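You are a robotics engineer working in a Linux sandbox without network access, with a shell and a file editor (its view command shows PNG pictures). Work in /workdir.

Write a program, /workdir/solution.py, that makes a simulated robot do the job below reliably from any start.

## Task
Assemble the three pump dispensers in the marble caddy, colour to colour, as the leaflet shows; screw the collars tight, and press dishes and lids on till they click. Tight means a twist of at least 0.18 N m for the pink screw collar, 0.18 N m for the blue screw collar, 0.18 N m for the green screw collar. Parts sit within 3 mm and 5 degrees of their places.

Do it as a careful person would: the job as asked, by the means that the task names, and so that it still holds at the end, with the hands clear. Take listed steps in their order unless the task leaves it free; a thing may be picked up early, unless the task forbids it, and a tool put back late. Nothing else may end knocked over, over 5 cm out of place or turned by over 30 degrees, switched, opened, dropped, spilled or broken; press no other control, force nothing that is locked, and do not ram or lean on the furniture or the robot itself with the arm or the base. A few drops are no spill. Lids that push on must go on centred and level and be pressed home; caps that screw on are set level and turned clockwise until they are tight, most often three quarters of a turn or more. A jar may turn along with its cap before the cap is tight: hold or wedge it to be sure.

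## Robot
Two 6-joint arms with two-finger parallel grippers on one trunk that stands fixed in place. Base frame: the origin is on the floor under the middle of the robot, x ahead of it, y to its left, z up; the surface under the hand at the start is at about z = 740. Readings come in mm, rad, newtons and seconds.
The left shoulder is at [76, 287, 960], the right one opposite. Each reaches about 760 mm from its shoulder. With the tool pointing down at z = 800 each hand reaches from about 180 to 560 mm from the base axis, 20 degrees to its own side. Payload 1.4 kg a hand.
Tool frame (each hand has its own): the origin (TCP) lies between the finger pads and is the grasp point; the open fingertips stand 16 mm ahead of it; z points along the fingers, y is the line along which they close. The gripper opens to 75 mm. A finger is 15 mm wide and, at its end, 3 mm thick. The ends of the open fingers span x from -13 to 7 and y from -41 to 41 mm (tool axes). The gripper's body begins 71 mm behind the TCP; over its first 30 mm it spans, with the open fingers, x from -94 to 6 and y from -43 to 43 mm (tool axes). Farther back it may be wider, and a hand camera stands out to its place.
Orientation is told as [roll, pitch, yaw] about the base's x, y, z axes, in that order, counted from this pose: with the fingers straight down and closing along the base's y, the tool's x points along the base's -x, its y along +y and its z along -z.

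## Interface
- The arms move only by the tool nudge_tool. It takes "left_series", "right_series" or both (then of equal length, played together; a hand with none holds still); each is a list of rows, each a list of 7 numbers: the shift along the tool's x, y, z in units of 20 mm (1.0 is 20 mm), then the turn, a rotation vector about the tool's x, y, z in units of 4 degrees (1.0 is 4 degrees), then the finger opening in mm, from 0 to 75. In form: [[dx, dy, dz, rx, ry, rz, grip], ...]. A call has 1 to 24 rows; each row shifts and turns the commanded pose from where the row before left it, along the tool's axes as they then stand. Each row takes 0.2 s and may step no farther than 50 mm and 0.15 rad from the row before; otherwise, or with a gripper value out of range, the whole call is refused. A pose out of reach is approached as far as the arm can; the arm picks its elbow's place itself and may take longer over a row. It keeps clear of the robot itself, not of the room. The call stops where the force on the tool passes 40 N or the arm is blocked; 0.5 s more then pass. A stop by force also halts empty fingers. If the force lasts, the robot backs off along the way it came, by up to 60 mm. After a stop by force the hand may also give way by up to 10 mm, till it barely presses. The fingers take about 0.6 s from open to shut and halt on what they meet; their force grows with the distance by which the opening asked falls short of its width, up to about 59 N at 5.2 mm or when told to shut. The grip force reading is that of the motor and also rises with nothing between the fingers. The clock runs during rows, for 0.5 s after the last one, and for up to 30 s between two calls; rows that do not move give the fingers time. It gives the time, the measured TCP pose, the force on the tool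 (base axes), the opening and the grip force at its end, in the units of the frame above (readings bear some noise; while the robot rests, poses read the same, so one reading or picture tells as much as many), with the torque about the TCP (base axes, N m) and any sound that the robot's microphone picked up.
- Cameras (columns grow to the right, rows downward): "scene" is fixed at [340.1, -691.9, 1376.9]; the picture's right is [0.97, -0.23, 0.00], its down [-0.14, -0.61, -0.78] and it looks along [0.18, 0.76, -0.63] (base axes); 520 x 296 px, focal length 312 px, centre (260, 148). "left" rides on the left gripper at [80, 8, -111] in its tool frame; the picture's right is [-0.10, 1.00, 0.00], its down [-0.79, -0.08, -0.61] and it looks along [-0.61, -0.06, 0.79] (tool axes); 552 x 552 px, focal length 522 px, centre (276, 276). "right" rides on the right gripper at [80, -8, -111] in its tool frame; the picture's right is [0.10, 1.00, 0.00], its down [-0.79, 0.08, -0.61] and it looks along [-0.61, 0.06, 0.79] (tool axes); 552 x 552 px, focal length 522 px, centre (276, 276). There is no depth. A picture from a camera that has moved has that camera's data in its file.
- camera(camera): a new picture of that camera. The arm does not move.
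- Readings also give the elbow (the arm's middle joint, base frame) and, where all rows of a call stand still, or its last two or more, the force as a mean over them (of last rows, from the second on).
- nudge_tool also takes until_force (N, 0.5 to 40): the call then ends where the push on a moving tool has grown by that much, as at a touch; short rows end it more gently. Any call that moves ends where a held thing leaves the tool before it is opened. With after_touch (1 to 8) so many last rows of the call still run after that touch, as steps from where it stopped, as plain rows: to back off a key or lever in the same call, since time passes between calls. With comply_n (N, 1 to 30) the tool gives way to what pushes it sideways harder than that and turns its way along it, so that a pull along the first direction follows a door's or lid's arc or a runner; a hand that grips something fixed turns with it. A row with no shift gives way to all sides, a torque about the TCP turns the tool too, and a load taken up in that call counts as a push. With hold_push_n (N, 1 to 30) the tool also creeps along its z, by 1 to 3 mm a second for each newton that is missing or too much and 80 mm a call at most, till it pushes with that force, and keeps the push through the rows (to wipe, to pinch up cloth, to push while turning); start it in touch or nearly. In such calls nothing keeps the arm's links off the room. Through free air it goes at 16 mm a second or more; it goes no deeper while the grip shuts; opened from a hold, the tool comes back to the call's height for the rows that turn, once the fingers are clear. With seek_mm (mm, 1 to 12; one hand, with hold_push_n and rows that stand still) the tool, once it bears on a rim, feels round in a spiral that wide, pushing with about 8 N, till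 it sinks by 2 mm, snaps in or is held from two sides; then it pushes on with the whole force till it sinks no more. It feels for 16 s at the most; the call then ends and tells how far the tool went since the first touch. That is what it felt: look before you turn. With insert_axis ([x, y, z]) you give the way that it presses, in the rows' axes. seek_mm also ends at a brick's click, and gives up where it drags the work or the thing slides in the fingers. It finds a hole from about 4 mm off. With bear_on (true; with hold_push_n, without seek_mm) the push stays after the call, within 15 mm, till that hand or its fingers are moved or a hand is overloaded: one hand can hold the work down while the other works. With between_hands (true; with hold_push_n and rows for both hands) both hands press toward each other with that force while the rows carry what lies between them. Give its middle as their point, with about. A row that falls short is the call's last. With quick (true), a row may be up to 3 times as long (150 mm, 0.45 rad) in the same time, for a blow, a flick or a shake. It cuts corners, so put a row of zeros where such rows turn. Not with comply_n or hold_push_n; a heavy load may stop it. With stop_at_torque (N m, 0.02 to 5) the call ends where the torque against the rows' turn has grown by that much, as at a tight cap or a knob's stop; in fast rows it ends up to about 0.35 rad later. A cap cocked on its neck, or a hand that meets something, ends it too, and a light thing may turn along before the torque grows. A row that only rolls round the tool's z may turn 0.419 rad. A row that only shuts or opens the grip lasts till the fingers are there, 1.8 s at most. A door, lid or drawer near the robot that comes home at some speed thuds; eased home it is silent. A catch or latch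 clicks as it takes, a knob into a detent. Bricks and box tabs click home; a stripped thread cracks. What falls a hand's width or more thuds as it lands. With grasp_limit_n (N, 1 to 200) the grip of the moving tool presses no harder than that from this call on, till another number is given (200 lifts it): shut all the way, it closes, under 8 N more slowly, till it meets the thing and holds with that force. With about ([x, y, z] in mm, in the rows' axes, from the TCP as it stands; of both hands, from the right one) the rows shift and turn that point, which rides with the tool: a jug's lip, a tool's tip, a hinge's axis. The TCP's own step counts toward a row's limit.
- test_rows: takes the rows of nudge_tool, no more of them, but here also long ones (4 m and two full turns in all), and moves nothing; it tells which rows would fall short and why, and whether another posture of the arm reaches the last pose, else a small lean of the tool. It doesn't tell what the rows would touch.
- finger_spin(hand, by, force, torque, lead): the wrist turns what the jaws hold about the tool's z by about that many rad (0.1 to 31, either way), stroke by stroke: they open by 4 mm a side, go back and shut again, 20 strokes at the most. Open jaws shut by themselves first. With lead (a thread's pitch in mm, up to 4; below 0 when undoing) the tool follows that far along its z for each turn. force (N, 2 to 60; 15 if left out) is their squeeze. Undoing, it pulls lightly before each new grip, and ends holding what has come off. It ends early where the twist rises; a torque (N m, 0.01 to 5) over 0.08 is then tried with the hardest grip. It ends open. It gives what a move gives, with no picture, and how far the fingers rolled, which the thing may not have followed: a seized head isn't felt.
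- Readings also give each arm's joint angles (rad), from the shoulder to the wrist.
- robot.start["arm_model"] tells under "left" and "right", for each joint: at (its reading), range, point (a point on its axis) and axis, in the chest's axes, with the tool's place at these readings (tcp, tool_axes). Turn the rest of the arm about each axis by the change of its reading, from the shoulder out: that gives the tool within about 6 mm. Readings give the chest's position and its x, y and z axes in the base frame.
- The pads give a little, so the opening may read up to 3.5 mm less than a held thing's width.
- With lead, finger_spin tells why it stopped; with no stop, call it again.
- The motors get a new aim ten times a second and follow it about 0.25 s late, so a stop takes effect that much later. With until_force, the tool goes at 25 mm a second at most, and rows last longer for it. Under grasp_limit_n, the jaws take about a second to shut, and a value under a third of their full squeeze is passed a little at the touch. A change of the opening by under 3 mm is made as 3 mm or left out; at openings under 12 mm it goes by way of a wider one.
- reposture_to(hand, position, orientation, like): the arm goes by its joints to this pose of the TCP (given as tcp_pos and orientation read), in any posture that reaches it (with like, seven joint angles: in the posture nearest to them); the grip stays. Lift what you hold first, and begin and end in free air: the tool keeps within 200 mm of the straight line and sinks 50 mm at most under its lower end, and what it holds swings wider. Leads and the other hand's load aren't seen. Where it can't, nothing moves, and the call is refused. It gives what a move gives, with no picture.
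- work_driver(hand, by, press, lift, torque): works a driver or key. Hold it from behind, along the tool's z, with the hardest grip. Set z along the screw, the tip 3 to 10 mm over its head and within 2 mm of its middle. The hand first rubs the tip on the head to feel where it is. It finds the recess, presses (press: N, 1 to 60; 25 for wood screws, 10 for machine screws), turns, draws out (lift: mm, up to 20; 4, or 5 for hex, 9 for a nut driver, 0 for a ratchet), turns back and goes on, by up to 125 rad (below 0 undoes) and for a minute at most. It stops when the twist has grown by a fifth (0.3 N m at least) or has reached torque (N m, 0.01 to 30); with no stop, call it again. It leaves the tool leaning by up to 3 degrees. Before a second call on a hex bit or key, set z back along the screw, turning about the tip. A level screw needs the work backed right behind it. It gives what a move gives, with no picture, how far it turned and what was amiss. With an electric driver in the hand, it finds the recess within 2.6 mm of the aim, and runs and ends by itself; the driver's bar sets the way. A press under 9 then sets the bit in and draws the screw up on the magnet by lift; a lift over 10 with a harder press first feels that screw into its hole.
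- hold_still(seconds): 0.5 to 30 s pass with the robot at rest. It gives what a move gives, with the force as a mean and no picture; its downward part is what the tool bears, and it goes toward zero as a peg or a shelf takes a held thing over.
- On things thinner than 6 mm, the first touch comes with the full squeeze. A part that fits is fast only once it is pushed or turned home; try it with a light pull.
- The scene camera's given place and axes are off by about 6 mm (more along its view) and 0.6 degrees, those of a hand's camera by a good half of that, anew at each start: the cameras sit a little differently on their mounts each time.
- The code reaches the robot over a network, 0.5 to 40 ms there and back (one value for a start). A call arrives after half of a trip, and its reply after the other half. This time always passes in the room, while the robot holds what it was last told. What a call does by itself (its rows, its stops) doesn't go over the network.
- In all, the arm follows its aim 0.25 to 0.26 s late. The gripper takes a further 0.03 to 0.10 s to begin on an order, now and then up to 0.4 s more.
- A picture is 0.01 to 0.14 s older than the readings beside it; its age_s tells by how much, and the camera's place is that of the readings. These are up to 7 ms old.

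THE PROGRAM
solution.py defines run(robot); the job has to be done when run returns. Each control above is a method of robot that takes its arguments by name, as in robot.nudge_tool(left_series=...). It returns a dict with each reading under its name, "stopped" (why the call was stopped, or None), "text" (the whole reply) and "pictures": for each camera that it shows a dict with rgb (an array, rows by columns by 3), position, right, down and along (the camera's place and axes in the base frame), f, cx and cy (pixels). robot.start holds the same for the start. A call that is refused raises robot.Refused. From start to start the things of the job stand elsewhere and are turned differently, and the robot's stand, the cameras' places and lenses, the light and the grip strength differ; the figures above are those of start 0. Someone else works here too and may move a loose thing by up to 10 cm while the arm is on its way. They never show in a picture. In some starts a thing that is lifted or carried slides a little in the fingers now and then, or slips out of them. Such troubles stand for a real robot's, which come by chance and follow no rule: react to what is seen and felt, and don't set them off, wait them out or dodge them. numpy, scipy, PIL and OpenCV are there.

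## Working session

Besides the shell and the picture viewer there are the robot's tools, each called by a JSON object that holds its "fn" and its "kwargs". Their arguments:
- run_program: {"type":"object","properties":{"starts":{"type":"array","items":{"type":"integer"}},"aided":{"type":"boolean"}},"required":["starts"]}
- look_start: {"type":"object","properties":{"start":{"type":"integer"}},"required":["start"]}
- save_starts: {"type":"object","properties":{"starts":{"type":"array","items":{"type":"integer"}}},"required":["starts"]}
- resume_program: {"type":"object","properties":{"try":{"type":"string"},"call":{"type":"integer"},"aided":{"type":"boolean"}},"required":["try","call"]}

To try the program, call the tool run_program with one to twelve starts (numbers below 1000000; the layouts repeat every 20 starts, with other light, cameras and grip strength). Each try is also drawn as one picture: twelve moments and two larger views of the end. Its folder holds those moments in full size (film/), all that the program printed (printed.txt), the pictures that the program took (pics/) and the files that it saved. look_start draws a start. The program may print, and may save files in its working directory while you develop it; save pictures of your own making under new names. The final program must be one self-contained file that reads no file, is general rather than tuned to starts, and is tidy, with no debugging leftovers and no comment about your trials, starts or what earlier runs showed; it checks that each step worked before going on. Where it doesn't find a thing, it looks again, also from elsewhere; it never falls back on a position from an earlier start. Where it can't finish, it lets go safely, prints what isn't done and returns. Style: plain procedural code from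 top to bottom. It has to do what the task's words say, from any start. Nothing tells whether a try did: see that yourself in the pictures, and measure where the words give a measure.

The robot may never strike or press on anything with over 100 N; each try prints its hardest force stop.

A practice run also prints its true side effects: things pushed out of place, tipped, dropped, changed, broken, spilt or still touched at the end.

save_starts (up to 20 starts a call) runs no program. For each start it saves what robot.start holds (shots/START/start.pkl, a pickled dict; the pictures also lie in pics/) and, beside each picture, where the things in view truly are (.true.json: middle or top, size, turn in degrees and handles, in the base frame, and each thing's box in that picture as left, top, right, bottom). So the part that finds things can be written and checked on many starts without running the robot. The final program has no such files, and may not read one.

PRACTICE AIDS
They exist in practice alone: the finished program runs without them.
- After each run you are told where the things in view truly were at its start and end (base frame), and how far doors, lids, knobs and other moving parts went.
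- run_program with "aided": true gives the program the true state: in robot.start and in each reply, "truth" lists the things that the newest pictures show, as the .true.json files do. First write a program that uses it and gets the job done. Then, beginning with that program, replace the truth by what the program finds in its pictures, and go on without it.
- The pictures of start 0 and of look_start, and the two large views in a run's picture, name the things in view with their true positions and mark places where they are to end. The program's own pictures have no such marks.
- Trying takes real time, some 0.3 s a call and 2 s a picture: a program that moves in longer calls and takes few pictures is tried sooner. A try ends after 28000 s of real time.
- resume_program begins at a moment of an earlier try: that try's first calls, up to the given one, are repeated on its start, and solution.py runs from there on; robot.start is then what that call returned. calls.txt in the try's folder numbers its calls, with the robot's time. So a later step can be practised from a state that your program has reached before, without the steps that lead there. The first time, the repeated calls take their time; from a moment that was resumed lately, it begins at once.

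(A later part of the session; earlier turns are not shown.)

```bash
cd /workdir; cat dev/p1.py dev/p2.py
```

```text
"""Assemble three pump dispensers in the caddy: bottles, cores, collars, dishes, lids.

Each hand camera is calibrated on its own fingers and on the caddy.  Parts are then
found and followed by fitting their outlines to the pictures.  Lengths are in mm,
angles in rad, and poses are 4 x 4 matrices in the base frame unless named otherwise.
"""
from types import SimpleNamespace as Record

import cv2
import numpy as np
from scipy.spatial import ConvexHull
from scipy.spatial.transform import Rotation

UP = np.array([0.0, 0.0, 1.0])
DEG = np.pi / 180
TABLE_Z, BOARD_Z = 740.0, 748.0
COLOURS = ("pink", "blue", "green")
TINTS = {"pink": 1, "blue": 2, "green": 3, "steel": 4}
LAST_ROW = 405                      # the gripper's body hides the picture from here on
RANDOM = np.random.default_rng(0)


class Trouble(Exception):
    """A step did not work out."""


# ---------------------------------------------------------------- geometry

def unit(v):
    return v / np.maximum(np.linalg.norm(v, axis=-1, keepdims=True), 1e-9)


def rot(vector):
    return cv2.Rodrigues(np.asarray(vector, float))[0]


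def rotvec(matrix):
    return Rotation.from_matrix(matrix).as_rotvec()


def frame(place=(0, 0, 0), axes=np.eye(3)):
    pose = np.eye(4)
    pose[:3, :3], pose[:3, 3] = axes, place
    return pose


def upright(x, y, z, yaw=0.0):
    return frame((x, y, z), rot((0, 0, yaw)))


def inv(pose):
    return frame(-pose[:3, :3].T @ pose[:3, 3], pose[:3, :3].T)


def carry(pose, points):
    return np.asarray(points, float) @ pose[:3, :3].T + pose[:3, 3]


def bump(pose, step):
    """The pose shifted by step[:3] and turned about its own origin by step[3:]."""
    return frame(pose[:3, 3] + step[:3], rot(step[3:]) @ pose[:3, :3])


def gap(a, b):
    """The step that bumps b into a."""
    return np.r_[a[:3, 3] - b[:3, 3], rotvec(a[:3, :3] @ b[:3, :3].T)]


def raised(pose, height):
    return frame(height * UP) @ pose


def yaw_of(pose):
    return np.arctan2(-pose[0, 1], pose[1, 1])


def standing(pose):
    return upright(*pose[:3, 3], yaw_of(pose))


def lean_of(pose):
    return np.arccos(np.clip(pose[2, 2], -1, 1))


# ---------------------------------------------------------------- shapes
# A shape has edge samples (point, direction, the normals of its two faces, whether it
# shows only as an outline, whether it lies in a hole, length), convex solids that hide
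# what is behind them, and points at which its colour shows.

def ring(half_x, half_y, radius, z, n=4, at=(0, 0)):
    """A rounded rectangle, or a circle if the radius fills it."""
    points = []
    for k, (sx, sy) in enumerate(((1, 1), (-1, 1), (-1, -1), (1, -1))):
        t = (k + np.arange(n + (half_x > radius)) / n) * np.pi / 2
        points.append(np.c_[at[0] + sx * (half_x - radius) + radius * np.cos(t),
                            at[1] + sy * (half_y - radius) + radius * np.sin(t), np.full(len(t), z)])
    return np.vstack(points)


def circle(radius, z, n=12):
    return ring(radius, radius, radius, z, n)


def square(half, z, at=(0, 0)):
    return np.array([(at[0] + sx * half, at[1] + sy * half, z) for sx, sy in ((1, 1), (-1, 1), (-1, -1), (1, -1))])


def segments(a, b, face1, face2, outline=False, sunk=False, step=2.0):
    length = np.linalg.norm(b - a, axis=1)
    count = np.maximum(np.round(length / step), 1).astype(int)
    i = np.repeat(np.arange(len(a)), count)
    t = (np.arange(len(i)) - np.repeat(np.cumsum(count) - count, count) + 0.5) / count[i]
    ones = np.ones((len(a), 1))
    rest = np.c_[unit(b - a), face1 * ones, face2 * ones, outline * ones, sunk * ones, length / count]
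    return np.c_[a[i] + t[:, None] * (b - a)[i], rest[i]]


def loop(points, face1, face2=None, **how):
    return segments(points, np.roll(points, -1, 0), face1, face1 if face2 is None else face2, **how)


def inward(points):
    return unit(np.cross(UP, np.roll(points, -1, 0) - points))


def stack(rings, kinds, step=2.0):
    """Edges of a body given by rings from the foot up; a ring is an (o)utline, a (c)rease or unseen (-)."""
    faces = [unit(np.cross(np.roll(a + b, -1, 0) - a - b, b - a + np.roll(b - a, -1, 0)))
             for a, b in zip(rings, rings[1:])]
    edges = [loop(points, below, above, outline=kind == "o", step=step)
             for points, below, above, kind in zip(rings, [-UP] + faces, faces + [UP], kinds) if kind != "-"]
    edges += [segments(a, b, np.roll(face, 1, 0), face, outline=True, step=step)
              for a, b, face in zip(rings, rings[1:], faces) if b[0, 2] - a[0, 2] > 2.5]
    return np.vstack(edges)


def solid(*points):
    planes = ConvexHull(np.vstack(points)).equations
    return planes[np.unique(np.round(planes, 2), axis=0, return_index=True)[1]]


def lathe(profile, kinds, pieces, spots, extra=()):
    edges = stack([circle(r, z) for r, z in profile], kinds)
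    solids = [solid(*[circle(*profile[k], 5) for k in piece]) for piece in pieces]
    return Record(edges=np.vstack([edges, *extra]), solids=solids, spots=np.vstack(spots), height=profile[-1][1],
                  radius=max(r for r, _ in profile), round=True)


def bottle_shape():
    body = [ring(23.0, 23.0, 4.4, 0), ring(24.1, 24.1, 5.5, 1.4), ring(24.1, 24.1, 5.5, 64.8), ring(19.5, 19.5, 1, 69.9)]
    bore, mouth = circle(7.8, 80.4), circle(9.1, 81.9)
    label = np.array([(24.1, -18.1, 34.6), (24.1, 18.1, 34.6), (24.1, 18.1, 48.9), (24.1, -18.1, 48.9)])
    turns = [rot(UP * k * np.pi / 2) for k in range(4)]
    shape = lathe([(14, 69.9), (14, 79.8), (12.5, 81.9)], "-oo", [(0, 1, 2)], [square(17, 68), square(8, 69)],
                  [stack(body, "oooo"), loop(bore, unit(inward(bore) + UP), sunk=True),
                   loop(mouth, UP, unit(inward(mouth) + UP), outline=True)]
                  + [loop(label @ turn.T, turn[:, 0]) for turn in turns])
    shape.solids.append(solid(*body))
    shape.radius, shape.round = 31.0, False
    return shape


def caddy_shape():
    body = [ring(110, 42, 7.8, 0.6, 6), ring(110, 42, 7.8, 25, 6), ring(109, 41, 6.8, 26, 6)]
    edges = [stack(body, "ooo", step=3)]
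    for x in WELLS:
        mouth, neck = square(25.9, 26, (x, WELL_Y)), square(24.3, 24.3, (x, WELL_Y))
        edges += [loop(ring(19.9, 4.95, 4, 26.1, at=(x, STRIPE_Y)), UP),
                  loop(mouth, UP, unit(inward(mouth) + UP), outline=True, step=3),
                  loop(neck, inward(neck), sunk=True, step=3)]
    spots = np.array([(x + dx, STRIPE_Y, 26) for x in WELLS for dx in (-12, 0, 12)], float)
    return Record(edges=np.vstack(edges), solids=[solid(*body)], spots=spots, height=26.0, radius=118.0, round=False)


def finger_shape(opening):
    """Both fingers in the tool frame, as the hand camera sees them."""
    rim = np.array([(6.19, 17.88, -37.24), (5.91, 7.55, -11.77), (5.86, 2.65, 15.73), (5.01, 0.16, 15.76),
                    (-5.3, 0.13, 15.57), (-17.78, 0.15, 1.85), (-32.49, 1.13, -14.47)])
    root = np.array([(6, 3, -70), (6, 30, -70), (-80, 4, -70), (-5.3, 2.6, 15.5)])
    edges, solids = [], []
    for side in (-1, 1):
        points, back = (p * (1, side, 1) + (0, side * opening / 2, 0) for p in (rim, root))
        edges.append(segments(points[:-1], points[1:], -UP, -UP))
        solids += [solid(points[1:], [(6, side * (opening / 2 + 0.7), -12)]),
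                   solid(points[[0, 1, 6]], back[:3], [(6, side * (opening / 2 + 0.7), -12)])]
    return Record(edges=np.vstack(edges), solids=solids, round=False)


def joined(shape, part, place):
    """The shape with a part fitted onto it at a place."""
    edges = np.c_[part.edges[:, :3] + place, part.edges[:, 3:]]
    solids = [np.c_[planes[:, :3], planes[:, 3] - planes[:, :3] @ place] for planes in part.solids]
    return Record(**{**vars(shape), "edges": np.vstack([shape.edges, edges]), "solids": shape.solids + solids,
                     "height": max(shape.height, part.height + place[2])})


WELLS, WELL_Y, WELL_FLOOR, STRIPE_Y = (-68.05, 0.0, 68.05), 4.0, 8.0, -32.1
SHAPES = {
    "caddy": caddy_shape(),
    "rail": Record(solids=[solid(ring(115, 14, 1, 0), ring(115, 14, 1, 36))], height=36.0),
    "bottle": bottle_shape(),
    "core": lathe([(3, 0), (3, 49.8), (4.1, 49.8), (7.4, 52.9), (7.4, 62), (12.8, 62), (12.8, 63.8), (6.4, 63.8),
                   (6.4, 80.8), (3.95, 80.8), (3.95, 89), (3.05, 89.8)], "o-oo-oo-o-oo",
                  [(0, 1), (2, 3, 4), (5, 6), (7, 8), (9, 10, 11)], [circle(8, 63, 1), circle(2, 71, 1)]),
    "collar": lathe([(18.75, 0.2), (18.75, 13.3), (16.55, 13.3), (16.55, 18), (15.55, 19.85)], "oo-oo",
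                    [(0, 1), (2, 3, 4)], [circle(12, 18, 2)], [loop(circle(6.95, 19.85), UP)]),
    "dish": lathe([(7.05, 0.1), (7.05, 8.9), (14.8, 8.9), (14.8, 18)], "o-oo", [(0, 1), (2, 3)], [circle(7, 18, 2)],
                  [loop(circle(14.05, 18), UP, inward(circle(14.05, 18)), outline=True)]),
    "lid": lathe([(19.05, 0.2), (19.05, 36), (18, 38.05)], "ooo", [(0, 1, 2)], [circle(12, 36, 1), circle(12, 12, 1)]),
}

# Per kind: the height on the part at which it is gripped and its width there; its height over
# its base's foot when it first meets the base, when it comes to rest on it, and when it is home;
# how far off the middle it may be as it meets the base; and the push (N) that takes it home.
PARTS = {
    "bottle": Record(grip=56.0, width=48.2, meets=26.0, rests=WELL_FLOOR, home=WELL_FLOOR, slack=1.5, push=5),
    "core": Record(grip=76.0, width=12.8, meets=82.0, rests=20.0, home=20.0, slack=2.5, push=4),
    "collar": Record(grip=11.5, width=37.5, meets=92.0, rests=79.7, home=72.3, slack=1.3, push=4),
    "dish": Record(grip=14.0, width=29.6, meets=109.8, rests=102.7, home=101.6, slack=1.0, push=14),
    "lid": Record(grip=24.0, width=38.1, meets=119.6, rests=87.2, home=86.0, slack=1.5, push=17),
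}


# ---------------------------------------------------------------- vision

def develop(view, rgb):
    """Give a view its picture, the picture's colour classes and its distance to edges in 8 directions."""
    rgb = rgb.astype(np.float32)
    smooth = cv2.GaussianBlur(rgb, (0, 0), 1.1)
    r, g, b = np.moveaxis(smooth + 6, 2, 0)
    tint = np.zeros(r.shape, np.uint8)
    tint[(smooth.max(2) - smooth.min(2) < 0.2 * smooth.max(2))] = TINTS["steel"]
    tint[(g < 0.83 * r) & (b > 1.02 * g)] = TINTS["pink"]
    tint[(r < 0.7 * b) & (g < 0.92 * b)] = TINTS["blue"]
    tint[np.maximum(r, b) < 0.8 * g] = TINTS["green"]
    dx, dy = (cv2.Sobel(np.sqrt(smooth + 10), -1, *axis) for axis in ((1, 0), (0, 1)))
    xx, xy, yy = (dx * dx).sum(2), (dx * dy).sum(2), (dy * dy).sum(2)
    angle, strength = 0.5 * np.arctan2(2 * xy, xx - yy), 100 * np.sqrt(xx + yy)
    edge = cv2.Canny((strength * np.cos(angle)).astype(np.int16), (strength * np.sin(angle)).astype(np.int16),
                     110, 200, L2gradient=True) > 0
    near = np.stack([cv2.distanceTransform((~edge | (np.cos(2 * angle - k * np.pi / 4) < 0.7)).astype(np.uint8),
                                           cv2.DIST_L2, 3) for k in range(8)])
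    view.image, view.tint, view.near = cv2.GaussianBlur(rgb, (0, 0), 0.7), tint, np.minimum(near, 99)
    return view


def pixels(view, points):
    seen = (points - view.pose[:3, 3]) @ view.pose[:3, :3]
    return seen[..., :2] / np.maximum(seen[..., 2:], 1) * view.f + view.centre


def in_picture(view, at):
    return (at > 4).all(-1) & (at < (2 * view.centre[0] - 4, LAST_ROW)).all(-1)


def lookup(table, at, *layer):
    at = np.clip(np.round(at).astype(int), 0, np.array(table.shape[:-3:-1]) - 1)
    return table[(*layer, at[..., 1], at[..., 0])]


def hidden(planes, points, eye, margin):
    """Whether a convex solid, grown by the margin, lies between each point and the eye."""
    a = points @ planes[:, :3].T + planes[:, 3] - margin
    b = planes[:, :3] @ eye + planes[:, 3] - margin
    t = a / np.where(np.abs(a - b) < 1e-9, 1e-9, a - b)
    return np.maximum(np.where(a > b, t, 0).max(1), 0) < np.minimum(np.where(a < b, t, 1).min(1), 1)


def screened(view, points, screens):
    """Whether any of the screens (shape, pose, margin) hides each point."""
    covered = np.zeros(len(points), bool)
    for shape, pose, margin in list(view.screens) + list(screens):
        back = inv(pose)
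        for planes in shape.solids:
            covered |= hidden(planes, carry(back, points), carry(back, view.pose[:3, 3]), margin)
    return covered


def outline(view, shape, pose, screens=()):
    """The edge samples that the camera can see: base points, pixels, picture normals and weights."""
    edges, eye = shape.edges, carry(inv(pose), view.pose[:3, 3])
    ray = unit(eye - edges[:, :3])
    face1, face2 = (edges[:, 6:9] * ray).sum(1), (edges[:, 9:12] * ray).sum(1)
    shown = np.where(edges[:, 12] > 0, face1 * face2 < 0, np.maximum(face1, face2) > 0.1)
    shown &= in_picture(view, pixels(view, carry(pose, edges[:, :3])))
    edges, ray = edges[shown], ray[shown]
    start = edges[:, :3] + ray * np.where(edges[:, 13:14] > 0, 1.8 / np.clip(ray[:, 2:], 0.25, 1), 0.3)
    shown = ~screened(view, carry(pose, edges[:, :3]), screens)
    for planes in shape.solids:
        shown &= ~hidden(planes, start, eye, -0.1)
    edges = edges[shown]
    points = carry(pose, edges[:, :3])
    at = pixels(view, points)
    along = pixels(view, points + 0.1 * edges[:, 3:6] @ pose[:3, :3].T) - at
    weight = np.minimum(10 * np.linalg.norm(along, axis=1) * edges[:, 14], 6) / 6
    return points, at, unit(along)[:, ::-1] * (-1, 1), weight


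def direction_bins(normals):
    return np.round(np.arctan2(normals[:, 1], normals[:, 0]) * 8 / np.pi).astype(int) % 8


def nearest_edges(view, at, normals, reach):
    """For each sample, how far along its normal the likeliest edge lies, and that edge's strength."""
    steps = np.arange(-reach - 1, reach + 1.01, 0.5)
    line = at[:, None] + steps[None, :, None] * normals[:, None]
    across = (normals[:, ::-1] * (1, -1))[:, None]
    shade = sum(cv2.remap(view.image, (line + k * across).astype(np.float32), None, cv2.INTER_LINEAR,
                          borderMode=cv2.BORDER_REPLICATE) for k in (-1.5, 0, 1.5)) / 3
    slope, steps = np.linalg.norm(shade[:, 2:] - shade[:, :-2], axis=2), steps[2:-2]
    before, middle, after = slope[:, :-2], slope[:, 1:-1], slope[:, 2:]
    merit = np.where((middle > before) & (middle >= after), np.sqrt(middle) * np.exp(-(steps / reach) ** 2), 0)
    best = np.arange(len(at)), merit.argmax(1)
    fine = 0.25 * (before - after)[best] / np.minimum((before - 2 * middle + after)[best], -1e-6)
    found = merit[best] > 0
    return (steps[best[1]] + fine) * found, middle[best] * found


def refine(view, shape, pose, prior, spread, screens=(), reaches=(5, 3, 2, 2)):
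    """Least-squares fit of a shape's pose to the picture's edges; spread is the prior's doubt per axis."""
    stiffness = np.diag(np.asarray(spread, float) ** -2)
    for reach in reaches:
        points, at, normals, weight = outline(view, shape, pose, screens)
        if weight.sum() < 12:
            return Record(pose=pose, quality=0.0, support=0.0, doubt=np.diag(np.square(spread)))
        offset, strength = nearest_edges(view, at, normals, reach)
        seen = carry(inv(view.pose), points)
        pull = view.f * np.c_[normals, -(normals * seen[:, :2]).sum(1) / seen[:, 2]] / seen[:, 2:] @ view.pose[:3, :3].T
        slopes = np.c_[pull, np.cross(points - pose[:3, 3], pull)]
        step, strayed = np.zeros(6), gap(pose, prior)
        for scale in reach * np.array([0.8, 0.6, 0.4, 0.3, 0.25]):
            trust = weight * strength ** 2 / (strength ** 2 + 64) / (1 + ((offset - slopes @ step) / scale) ** 2) ** 2
            weighted = slopes.T * trust * (2 / reach) ** 2
            step = np.linalg.solve(weighted @ slopes + stiffness, weighted @ offset - stiffness @ strayed)
        pose = bump(pose, step)
    agree = weight * (np.abs(offset - slopes @ step) < 1.0) * (strength > 3)
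    every, agreed = ((pull.T * w) @ pull + np.eye(3) for w in (weight, agree))
    weakest = np.linalg.eigvals(np.linalg.solve(every, agreed)).real.min()
    return Record(pose=pose, quality=0.5 * (weakest + agree.sum() / weight.sum()), support=agree.sum(),
                  doubt=np.linalg.inv(weighted @ slopes + stiffness))


def coarse(view, shape, prior, spread, screens):
    """Home in on the pose by drawing many near the prior and keeping those that lie best on edges."""
    points, at, normals, weight = outline(view, shape, prior, screens)
    if len(points) < 12:
        return prior
    some = RANDOM.choice(len(points), 120, p=weight / weight.sum())
    arms, bins = points[some] - prior[:3, 3], direction_bins(normals[some])
    spread = np.asarray(spread, float)
    steps = RANDOM.normal(size=(600, 6)) * spread
    for blur in (8, 6, 4, 3, 2.5, 2, 2):
        moved = prior[:3, 3] + steps[:, None, :3] + arms @ Rotation.from_rotvec(steps[:, 3:]).as_matrix().swapaxes(1, 2)
        distance = lookup(view.near, pixels(view, moved), bins)
        merit = (1 / (1 + (distance / blur) ** 2)).mean(1) - 0.002 * ((steps / spread) ** 2).sum(1)
        best = steps[np.argsort(-merit)[:20]]
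        scatter = (best - best.mean(0))[RANDOM.integers(20, size=(2, 280))]
        steps = np.vstack([best, best[RANDOM.integers(10, size=280)] + 0.5 * (scatter[0] - scatter[1])
                           + RANDOM.normal(size=(280, 6)) * spread * 0.015 * blur])
    return bump(prior, best[0])


def locate(view, shape, prior, spread, screens=(), tries=3):
    """The best fit of a shape near the prior pose."""
    fits = [refine(view, shape, prior, prior, spread, screens)]
    for _ in range(tries):
        if max(fit.quality for fit in fits) > 0.9:
            break
        fits.append(refine(view, shape, coarse(view, shape, prior, spread, screens), prior, spread, screens))
    return max(fits, key=lambda fit: fit.quality * fit.support ** 0.2)


def tint_share(view, shape, pose, tint, screens=()):
    """The share of the shape's unhidden colour spots that show the tint; 0.5 if all are hidden."""
    points = carry(pose, shape.spots)
    at = pixels(view, points)
    shown = in_picture(view, at) & ~screened(view, points, screens)
    return (lookup(view.tint, at) == tint)[shown].mean() if shown.any() else 0.5


def scan(view, shape, tint, middle, reach, yaws=(0.0,), count=4):
    """The likeliest upright poses of a shape on the level of middle, within reach of it."""
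    offsets = np.stack(np.meshgrid(np.arange(-21, 22, 3.0), np.arange(-21, 22, 3.0), [0.0]), -1).reshape(-1, 3)
    tiles = np.arange(-np.ceil(reach / 45 - 0.5), np.ceil(reach / 45 + 0.5)) * 45
    found = []
    for dx in tiles:
        for dy in tiles:
            for yaw in yaws:
                pose = upright(middle[0] + dx, middle[1] + dy, middle[2], yaw)
                at = pixels(view, carry(pose, shape.spots) + offsets[:, None])
                share = ((lookup(view.tint, at) == tint) & in_picture(view, at)).mean(1)
                if share.max() < 0.45:
                    continue
                points, _, normals, weight = outline(view, shape, pose)
                if weight.sum() < 12:
                    continue
                shifts, share = offsets[share >= 0.45], share[share >= 0.45]
                distance = lookup(view.near, pixels(view, points + shifts[:, None]), direction_bins(normals))
                merit = 1 / (1 + (distance / 4) ** 2) @ weight / (weight.sum() + 10) + 0.3 * share
                found.append((merit.max(), frame(shifts[merit.argmax()]) @ pose))
    poses = []
    for _, pose in sorted(found, key=lambda item: -item[0]):
        if len(poses) < count and all(np.linalg.norm(gap(pose, other)[:3]) > 10 for other in poses):
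            poses.append(pose)
    return poses


# ---------------------------------------------------------------- arms
# The readings come from the motors.  An arm's errors (joint offsets, sag under gravity,
# and small misplacements of its base and its tool) turn them into the true tool pose.

JOINTS = [0, 1, 3, 4, 5, 6]         # the readings also list a joint that the arm doesn't have
DOWN = np.diag([-1.0, 1.0, -1.0])
LINK_WEIGHTS = np.array([0, 13.7, 9.8, 4.4, 3.4, 5.9]) / 1000
ERROR_DOUBT = np.r_[[0.03] * 6, [1e-6, 0.002, 0.002, 0.006, 0.008, 0.002], [2.0] * 3, [0.008] * 3, [0.7] * 3, [0.004] * 3]
JOINT_PLAY = 0.0015
STIFFNESS = np.array([80, 80, 80, 10, 10, 10]) * 1000.0     # N mm / rad
PINCH = np.array([0.0, 0.0, 10.0])  # where the fingers hold a part, in the tool frame


def nearest_rotation(columns):
    return Rotation.from_matrix(np.transpose(columns)).as_matrix()


def picture_pose(picture):
    return frame(picture["position"], nearest_rotation([picture[axis] for axis in ("right", "down", "along")]))


def read_pose(reply, side):
    return frame(reply[side + "_tcp_pos"], Rotation.from_euler("xyz", reply[side + "_orientation"]).as_matrix() @ DOWN)


def make_arm(robot, side):
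    start = robot.start
    model = {key: np.array(value) for key, value in start["arm_model"][side].items()}
    chest = frame(start["chest position"], nearest_rotation(start["chest axes"]))
    mount = inv(read_pose(start, side)) @ picture_pose(start["pictures"][side])
    arm = Record(robot=robot, side=side, sign=1 if side == "left" else -1, rest=model["at"][JOINTS],
                 limits=model["range"][JOINTS], pivots=carry(chest, model["point"][JOINTS]),
                 axes=unit(model["axis"][JOINTS]) @ chest[:3, :3].T, given_mount=mount, mount=mount,
                 rest_tool=chest @ frame(model["tcp"], nearest_rotation(model["tool_axes"])),
                 errors=np.zeros(24), grip=75.0, held=None, heard="")
    note_reply(arm, start)
    arm.aim, arm.lag = arm.q, np.zeros(6)
    return arm


def forward(arm, q):
    """The tool pose at these joint angles, its rate of change per joint, and the joints' places."""
    pose, axes, pivots = np.eye(4), np.empty((6, 3)), np.empty((6, 3))
    for k in range(6):
        axes[k], pivots[k] = pose[:3, :3] @ arm.axes[k], carry(pose, arm.pivots[k])
        turn = rot(arm.axes[k] * (q[k] - arm.rest[k]))
        pose = pose @ frame(arm.pivots[k] - turn @ arm.pivots[k], turn)
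    pose = pose @ arm.rest_tool
    return pose, np.c_[np.cross(axes, pose[:3, 3] - pivots), axes].T, pivots


def gravity_torques(arm, q):
    pose, rates, pivots = forward(arm, q)
    middles = np.vstack([(pivots[:3] + pivots[1:4]) / 2, pivots[4:], carry(pose, (-44, 0, -100))])
    return np.array([LINK_WEIGHTS[k:] @ np.cross(UP, middles[k:] - pivots[k]) @ rates[3:, k] for k in range(6)])


def true_chain(arm, q):
    """The true tool pose at these joint readings, and its rate of change per joint."""
    offsets, sag, base, tool = arm.errors.reshape(4, 6)
    pose, rates, _ = forward(arm, q + offsets + sag * gravity_torques(arm, q))
    foot = frame(arm.pivots[0])
    return bump(foot, base) @ inv(foot) @ pose @ bump(np.eye(4), tool), rates


def tool_pose(arm):
    return true_chain(arm, arm.q)[0]


def solve_joints(arm, goal, q, chain=forward):
    """The joint angles near q at which the chain reaches the goal, or None."""
    scale = np.array([1, 1, 1, 200, 200, 200])
    for _ in range(25):
        pose, rates = chain(arm, q)[:2]
        miss, rates = gap(goal, pose) * scale, rates * scale[:, None]
        if np.linalg.norm(miss) < 0.02:
            return q
        change = np.linalg.solve(rates.T @ rates + 4 * np.eye(6), rates.T @ miss)
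        q = np.clip(q + change * min(1, 0.4 / np.abs(change).max()), *arm.limits.T)
    return None


def note_pose(arm, pose):
    q = solve_joints(arm, pose, arm.q)
    if q is not None:
        arm.q = q


def note_reply(arm, reply):
    arm.reply, arm.q = reply, np.array(reply[arm.side + "_joint angles"])[JOINTS]
    arm.opening, arm.heard = reply[arm.side + "_opening"], arm.heard + str(reply.get("heard") or "")
    note_pose(arm, read_pose(reply, arm.side))


def view_from(arm, tool):
    """The camera's view at a tool pose, in which the fingers hide what is behind them."""
    lens = arm.robot.start["pictures"][arm.side]
    return Record(pose=tool @ arm.mount, f=lens["f"], centre=np.array([lens["cx"], lens["cy"]]) - 0.5,
                  screens=[(finger_shape(arm.opening), tool, 0.7)])


def look(arm):
    picture = arm.robot.camera(camera=arm.side)["pictures"][arm.side]
    note_pose(arm, picture_pose(picture) @ inv(arm.given_mount))
    return develop(view_from(arm, tool_pose(arm)), picture["rgb"])


def joint_path(arm, goals, step, turn):
    """Joint readings along straight lines through the goals, or None where the arm can't follow."""
    path, here = [arm.q], tool_pose(arm)
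    for goal in goals:
        way = gap(goal, here)
        count = int(max(np.linalg.norm(way[:3]) / step, np.linalg.norm(way[3:]) / turn)) + 1
        for k in range(count):
            path.append(solve_joints(arm, bump(here, way * (k + 1) / count), path[-1], true_chain))
            if path[-1] is None:
                return None
        here = goal
    return path[1:]


def yielding(arm, q):
    """How far each joint's aim has to lead it for the fingers to press straight down with one newton."""
    tool, rates, _ = forward(arm, q)
    return rates.T @ np.r_[-UP, np.cross(tool[:3, :3] @ PINCH, -UP)] / STIFFNESS


def follow(arm, path, push=0.0, **options):
    """Lead the joints along a path, pressing down with push (N, or one value for each step); the reason for a stop."""
    aims = [arm.aim] + [q + arm.lag + force * yielding(arm, q) for q, force in zip(path, np.broadcast_to(push, len(path)))]
    rows = []
    for a, b in zip(aims, aims[1:]):
        way = gap(forward(arm, b)[0], forward(arm, a)[0])
        count = int(max(np.linalg.norm(way[:3]) / 45, np.linalg.norm(way[3:]) / 0.14)) + 1
        poses = [forward(arm, q)[0] for q in np.linspace(a, b, count + 1)]
        steps = [inv(start) @ end for start, end in zip(poses, poses[1:])]
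        rows += [[*(s[:3, 3] / 20).tolist(), *(rotvec(s[:3, :3]) / (4 * DEG)).tolist(), float(arm.grip)] for s in steps]
    arm.aim = aims[-1]
    for k in range(0, len(rows), 24):
        note_reply(arm, arm.robot.nudge_tool(**{arm.side + "_series": rows[k:k + 24]}, **options))
        if arm.reply["stopped"]:
            arm.aim = arm.q
            break
    return arm.reply["stopped"]


def path_to(arm, *goals, step=30.0, turn=0.12):
    path = joint_path(arm, goals, step, turn)
    if path is None:
        raise Trouble(f"the {arm.side} hand can't reach that far")
    return path + path[-1:]


def move(arm, *goals, step=30.0, turn=0.12):
    """Lead the tool through free air along straight lines, and learn how far the joints trail their aims."""
    if follow(arm, path_to(arm, *goals, step=step, turn=turn)):
        raise Trouble(f"the {arm.side} hand was stopped on its way")
    arm.lag = arm.aim - arm.q


def hand_axes(tilt, yaw, roll=0.0):
    """Tool axes with the fingers pitched forward by tilt from straight down, heading along yaw."""
    return rot(UP * yaw) @ rot((0, -tilt, 0)) @ rot((roll, 0, 0)) @ DOWN


def bearing(arm, point):
    return np.arctan2(*(np.asarray(point)[:2] - arm.pivots[0, :2])[::-1])


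def viewpoint(arm, point, distance, tilt, swing, roll=0.0):
    """The tool pose that shows the point in the clear part of the picture; swing counts from the arm's bearing."""
    axes = hand_axes(tilt, bearing(arm, point) + swing, roll)
    return frame(point - axes @ (distance * np.array([-0.42, 0, 0.907]) + arm.given_mount[:3, 3]), axes)


# ---------------------------------------------------------------- calibration

def lever(point, pivot, axes=np.eye(3)):
    """How a shift and turn about the pivot, along the given axes, move a frame at the point."""
    return np.block([[axes, np.cross(axes.T, point - pivot).T], [np.zeros((3, 3)), axes]])


def fit_mount(arm, view, mounts):
    """Place the camera on the hand by the outline of the fingers."""
    given = view.pose @ inv(arm.given_mount)
    bare, fingers = Record(**{**vars(view), "screens": []}), finger_shape(arm.opening)
    spread = (4, 4, 4, 0.005, 0.005, 0.005)
    fit = refine(bare, fingers, view.pose @ inv(arm.mount), given, spread)
    if fit.quality < 0.85:
        fit = locate(bare, fingers, given, spread, tries=6)
    if fit.quality > 0.85:
        mounts.append(gap(inv(fit.pose) @ view.pose, arm.given_mount))
        arm.mount = bump(arm.given_mount, np.median(mounts, axis=0))
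        view.screens = [(fingers, view.pose @ inv(arm.mount), 0.7)]


def fit_errors(arm, sightings):
    """Fit the arm's errors to sightings of the caddy; its pose, and how badly each sighting agrees."""
    arm.errors = np.zeros(24)
    first = true_chain(arm, sightings[0].q)[0] @ arm.mount @ sightings[0].seen
    caddy = upright(first[0, 3], first[1, 3], TABLE_Z, yaw_of(first))
    slides = np.eye(6)[:, [0, 1, 5]]
    stiffness = np.diag(np.r_[ERROR_DOUBT ** -2, 0, 0, 0])
    for _ in range(4):
        normal, pull, misfits = stiffness.copy(), stiffness @ np.r_[arm.errors, 0, 0, 0], []
        for sighting in sightings:
            tool, rates = true_chain(arm, sighting.q)
            seen = tool @ arm.mount @ sighting.seen
            joints = lever(seen[:3, 3], tool[:3, 3]) @ rates
            slopes = np.c_[joints, joints * gravity_torques(arm, sighting.q), lever(seen[:3, 3], arm.pivots[0]),
                           lever(seen[:3, 3], tool[:3, 3], tool[:3, :3]), -slides]
            trust = np.linalg.inv(sighting.doubt + JOINT_PLAY ** 2 * joints @ joints.T + np.diag([0.05] * 3 + [1e-6] * 3))
            miss = gap(seen, caddy)
            normal, pull = normal + slopes.T @ trust @ slopes, pull + slopes.T @ trust @ miss
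            misfits.append(np.sqrt(miss @ trust @ miss / 6))
        change = -np.linalg.solve(normal, pull)
        arm.errors, caddy = arm.errors + change[:24], bump(caddy, slides @ change[24:])
    return caddy, np.array(misfits)
```

```bash
cd /workdir; cat dev/p3.py dev/p4.py
```

```text
# ---------------------------------------------------------------- finding things
# A thing is loose, held, or seated on its base; once it is fitted for good, its shape
# becomes part of its bottle's and it has no pose of its own.

KINDS = ("bottle", "core", "collar", "dish", "lid")
LEVELS = {"caddy": (TABLE_Z,), "core": (BOARD_Z + 2,)}
HEADINGS = {"caddy": np.arange(-130, -49, 4) * DEG, "bottle": np.arange(0, 90, 15) * DEG}


def make_thing(kind, colour, tint):
    return Record(kind=kind, colour=colour, name=f"{colour} {kind}".strip(), shape=SHAPES[kind], tint=tint,
                  side="left" if kind in KINDS[:2] else "right", pose=None, seated=False, fitted=False)


def make_things():
    things = {(kind, colour): make_thing(kind, colour, TINTS["steel" if kind == "dish" else colour])
              for kind in KINDS for colour in COLOURS}
    things["caddy"] = make_thing("caddy", "", np.repeat([TINTS[colour] for colour in COLOURS], 3))
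    things["rail"] = make_thing("rail", "", None)
    return things


def base_of(things, thing):
    return things["caddy"] if thing.kind == "bottle" else things["bottle", thing.colour]


def home_of(thing):
    """Where the thing belongs, in its base's frame."""
    x, y = (WELLS[COLOURS.index(thing.colour)], WELL_Y) if thing.kind == "bottle" else (0, 0)
    return np.array([x, y, PARTS[thing.kind].home])


def seat_of(things, thing):
    return base_of(things, thing).pose @ frame(home_of(thing))


def offset_of(things, thing):
    """How far the thing is beside its seat, how far above it, and how much it leans on it."""
    pose = inv(seat_of(things, thing)) @ thing.pose
    return np.linalg.norm(pose[:2, 3]), pose[2, 3], lean_of(pose)


def others(things, *spared):
    return [other for other in things.values() if other.pose is not None and not any(other is thing for thing in spared)]


def screens_for(things, thing):
    return [(other.shape, other.pose, 0.3) for other in others(things, thing)]


def sight(view, things, thing, shift, lean, tinted=False):
    """Update the thing's pose if the view shows it where it is expected, give or take shift and lean."""
    screens = screens_for(things, thing)
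    spread = (shift, shift, shift, lean, lean, 0.001 if thing.shape.round else 0.01 * (1 + shift))
    fit = locate(view, thing.shape, thing.pose, spread, screens)
    if fit.quality < 0.6 or fit.support < 20 or tinted and tint_share(view, thing.shape, fit.pose, thing.tint, screens) < 0.5:
        return False
    thing.pose = fit.pose
    return True


def spot(view, things, thing, middle, reach, doubt=2.0):
    """The best fit of a loose thing that stands within reach of middle, or None."""
    screens, best = screens_for(things, thing), None
    spread = (3 + doubt, 3 + doubt, doubt, 0.004 * doubt, 0.004 * doubt, 0.001 if thing.shape.round else 0.1)
    taken = [other.pose[:2, 3] for other in others(things, thing) if other.kind == thing.kind]
    for level in LEVELS.get(thing.kind, (BOARD_Z, TABLE_Z)):
        for guess in scan(view, thing.shape, thing.tint, (*middle[:2], level), reach, HEADINGS.get(thing.kind, (0.0,)), 6):
            if all(np.linalg.norm(guess[:2, 3] - place) > 25 for place in taken):
                fit = locate(view, thing.shape, guess, spread, screens, tries=1 + int(doubt) // 2)
                if fit.quality > 0.65 and tint_share(view, thing.shape, fit.pose, thing.tint, screens) > 0.6:
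                    fit.merit = fit.quality * fit.support ** 0.2
                    best = fit if best is None or fit.merit > best.merit else best
    return best


def rest_pose(arm):
    return frame((290, arm.sign * 330, 990), hand_axes(10 * DEG, 0))


def calibrate(arm, things):
    """Look at the caddy from many sides until the last sightings agree on the arm's errors."""
    note_reply(arm, arm.robot.hold_still(seconds=1.0))
    picture = arm.robot.camera(camera=arm.side)["pictures"][arm.side]
    arm.given_mount = arm.mount = inv(read_pose(arm.reply, arm.side)) @ picture_pose(picture)
    caddy, mounts, sightings = things["caddy"], [], []
    middle = np.array([480.0, 0, TABLE_Z]) if caddy.pose is None else caddy.pose[:3, 3]
    stances = [(300, 15, 10, 0), (230, 30, -25, 6), (210, 35, -50, -6), (230, 15, -35, -8), (210, 35, 10, 0),
               (220, 25, 45, 8), (240, 10, 25, -5), (200, 35, 35, -6)]
    for k in range(32):
        distance, *angles = stances[k % len(stances)] * np.array([1, DEG, DEG * arm.sign, DEG])
        goal = viewpoint(arm, middle + 20 * UP, distance, *angles)
        goal[2, 3] = max(goal[2, 3], 815)
        if joint_path(arm, [goal], 30, 0.12) is None:
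            continue
        move(arm, goal)
        view = look(arm)
        fit_mount(arm, view, mounts)
        doubt = 8.0 if len(sightings) < 3 else 3.0
        fit = None if caddy.pose is None else locate(view, caddy.shape, caddy.pose, doubt * np.repeat([1.2, 0.004], 3), tries=5)
        if fit is None or fit.quality < 0.65:
            fit = spot(view, things, caddy, middle, 160, doubt)
        if fit is None:
            continue
        sightings.append(Record(q=arm.q, seen=inv(view.pose) @ fit.pose, doubt=fit.doubt))
        caddy.pose, misfits = fit_errors(arm, sightings)
        while misfits.max() > 2.5:
            del sightings[0]
            caddy.pose, misfits = fit_errors(arm, sightings)
        middle = caddy.pose[:3, 3]
        if len(sightings) >= 8 and mounts:
            move(arm, raised(tool_pose(arm), 100))
            return
    raise Trouble(f"the {arm.side} camera could not be calibrated on the caddy")


def views_around(arm, things, middle):
    """Views of the table about a point, from one side after another."""
    for x, y, swing in ((0, 0, 0), (-20, 110, -10), (0, 60, 30), (0, -40, -30), (60, 30, -10), (-60, 30, 10),
                        (0, -130, 0), (-90, -80, -15), (90, -80, 15)):
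        point = np.array([middle[0] + x, middle[1] + arm.sign * y, BOARD_Z + 20])
        goal = viewpoint(arm, point, 340, (10 + max(0, np.linalg.norm((point - arm.pivots[0])[:2]) - 480) / 8) * DEG, swing * DEG)
        if joint_path(arm, overhead(arm, things, goal), 30, 0.12) is not None:
            travel(arm, things, goal)
            yield look(arm), point


def survey(arm, things, middle, needed=()):
    """Find the loose parts on the arm's side afresh.  Those not needed now stay where they were last seen."""
    loose = [things[kind, colour] for kind in KINDS for colour in COLOURS]
    loose = [thing for thing in loose if thing.side == arm.side and not thing.seated]
    before = [thing.pose for thing in loose]
    for view, point in views_around(arm, things, middle):
        for thing in loose:
            thing.pose = None if any(thing.pose is pose for pose in before) else thing.pose
        for thing in loose:
            fit = spot(view, things, thing, point, 200) if thing.pose is None else None
            thing.pose = fit.pose if fit else thing.pose
        if all(thing.pose is not None for thing in loose):
            break
    for thing, pose in zip(loose, before):
        if thing.pose is None and not any(thing is other for other in needed):
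            thing.pose = pose
    dishes = [thing for thing in loose if thing.kind == "dish" and thing.pose is not None]
    for dish, pose in zip(dishes, sorted((dish.pose for dish in dishes), key=lambda pose: -pose[1, 3])):
        dish.pose = pose
    places = np.array([thing.pose[:2, 3] for thing in loose if thing.kind == "core" and thing.pose is not None])
    if len(places) == 3:
        along = np.linalg.svd(places - places.mean(0))[2][0]
        things["rail"].pose = upright(*places.mean(0), BOARD_Z, np.arctan2(along[1], along[0]))


def find_caddy(arm, things):
    """Find the caddy, with what stands in it, after it has been moved."""
    caddy = things["caddy"]
    bottles = [things["bottle", colour] for colour in COLOURS if things["bottle", colour].seated]
    whole = Record(**vars(caddy))
    for bottle in bottles:
        whole.shape = joined(whole.shape, bottle.shape, home_of(bottle))
    for view, point in views_around(arm, things, caddy.pose[:3, 3]):
        held = {} if arm.held is None else {"held": Record(**{**vars(arm.held), "pose": tool_pose(arm) @ arm.hold})}
        fit = spot(view, held, whole, point, 160, 3.0)
        if fit:
            for thing in others(things):
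                thing.pose = fit.pose @ inv(caddy.pose) @ thing.pose if thing.seated else thing.pose
            caddy.pose = fit.pose
            return
    raise Trouble("the caddy can't be found")

# ---------------------------------------------------------------- planning

def grasp_pose(thing, pose, tilt, yaw):
    axes = hand_axes(tilt, yaw)
    return frame(carry(pose, PARTS[thing.kind].grip * UP) - axes @ PINCH, axes)


def hand_points(opening):
    """Points on the fingers, the gripper's body and the camera, in the tool frame, each with a radius."""
    finger = np.array([(0, 1.5, 13, 3), (-15, 1.5, 2, 2), (3, 4, -10, 4), (-30, 2, -14, 2), (-3, 9, -37, 9), (-55, 4, -45, 5)])
    fingers = [finger * (1, side, 1, 1) + (0, side * opening / 2, 0, 0) for side in (-1, 1)]
    body = [(x, y, -91, 20) for x in (-14, -44, -74) for y in (-40, 0, 40)]
    return np.vstack([*fingers, body, [(45, 0, -120, 12), (83, 0, -115, 22)]])


def distances(obstacles, points):
    """How far, at least, each point is from the table and the obstacles."""
    least = points[:, 2] - TABLE_Z
    for other in obstacles:
        local = carry(inv(other.pose), points)
        for planes in other.shape.solids:
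            least = np.minimum(least, (local @ planes[:, :3].T + planes[:, 3]).max(1))
    return least


def stance_cost(arm, obstacles, thing, pose, tool):
    """How cramped the hand is at a tool pose, and how much of the part at pose is hidden from its camera."""
    hand = hand_points(PARTS[thing.kind].width + 12)
    room = (distances(obstacles, carry(tool, hand[:, :3])) - hand[:, 3]).min()
    eye = Record(pose=tool @ arm.mount, screens=[])
    axis = carry(pose, np.linspace(0.3, 1, 5)[:, None] * thing.shape.height * UP)
    screens = [(other.shape, other.pose, 8.0) for other in obstacles]
    return np.inf if room < 3 else 30 / min(room, 20) + 4 * screened(eye, axis, screens).mean()


def reach_cost(arm, tools):
    """How near to its limits the arm comes at these tool poses."""
    q, worst = np.array([arm.sign * -bearing(arm, tools[0][:3, 3]), 0.8, 1.3, 0.5, 1.57, 0]), 0.0
    for tool in tools:
        q = solve_joints(arm, tool, q)
        if q is None:
            return np.inf
        spare = min((q - arm.limits[:, 0]).min(), (arm.limits[:, 1] - q).min(), q[2] - 0.4, 2.65 - q[2])
        if spare < 0.08:
            return np.inf
        worst = max(worst, 0.5 / spare)
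    return worst


def headings(arm, thing, pose):
    """The tool yaws at which the thing at pose can be held."""
    middle = bearing(arm, pose[:3, 3])
    if thing.shape.round:
        return middle + np.arange(-90, 91, 15) * DEG
    nearest = middle + (yaw_of(pose) - middle + np.pi / 4) % (np.pi / 2) - np.pi / 4
    return nearest + np.array([-90, 0, 90]) * DEG


def safe_height(things, held):
    """The level that clears all that stands on the table."""
    return 15 + max(BOARD_Z + 92, *(other.pose[2, 3] + other.shape.height for other in others(things, held)))


def best_heading(arm, things, thing, pose, tilt, base=None, swing=0.0):
    """The cost and the tool yaw of the best way to hold the thing at pose with this tilt and to swing about that yaw."""
    lift, options = max(safe_height(things, thing) - pose[2, 3], 40) + 8, []
    obstacles = others(things, thing, base)
    for yaw in headings(arm, thing, pose):
        tools = [grasp_pose(thing, pose, tilt, turned) for turned in np.unique([yaw - swing, yaw, yaw + swing])]
        cost = max(stance_cost(arm, obstacles, thing, pose, tool) for tool in tools)
        if cost < np.inf:
            cost += reach_cost(arm, tools + [raised(grasp_pose(thing, pose, tilt, yaw), lift)])
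        options.append((cost + abs(yaw - bearing(arm, pose[:3, 3])), yaw))
    return min(options)


def plan_grasp(arm, things, thing, start, end, base=None, swing=0.0):
    """The tilt and the yaws for taking the thing from start to end, or None."""
    options = []
    for tilt in np.arange(15, 66, 5) * DEG:
        place_cost, place_yaw = best_heading(arm, things, thing, end, tilt, base, swing)
        if place_cost < np.inf and all(4 * tilt + place_cost < option.cost for option in options):
            pick_cost, pick_yaw = (0, place_yaw) if start is None else best_heading(arm, things, thing, start, tilt)
            if pick_cost < np.inf:
                options.append(Record(cost=pick_cost + place_cost + 4 * tilt, tilt=tilt, swing=swing,
                                      pick_yaw=pick_yaw, place_yaw=place_yaw))
    return min(options, key=lambda option: option.cost, default=None)


def overhead(arm, things, goal):
    """The way up, over and down to the goal on which the hand and what it holds pass over everything."""
    hand, way = hand_points(arm.opening), []
    for pose in (tool_pose(arm), goal):
        lowest = (carry(pose, hand[:, :3])[:, 2] - hand[:, 3]).min()
        if arm.held is not None:
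            lowest = min(lowest, carry(pose @ arm.hold, [circle(arm.held.shape.radius, 0, 2)])[..., 2].min())
        way += [raised(pose, max(0, safe_height(things, arm.held) - lowest))] * 2
    return way + [goal]


def travel(arm, things, goal):
    move(arm, *overhead(arm, things, goal))
```

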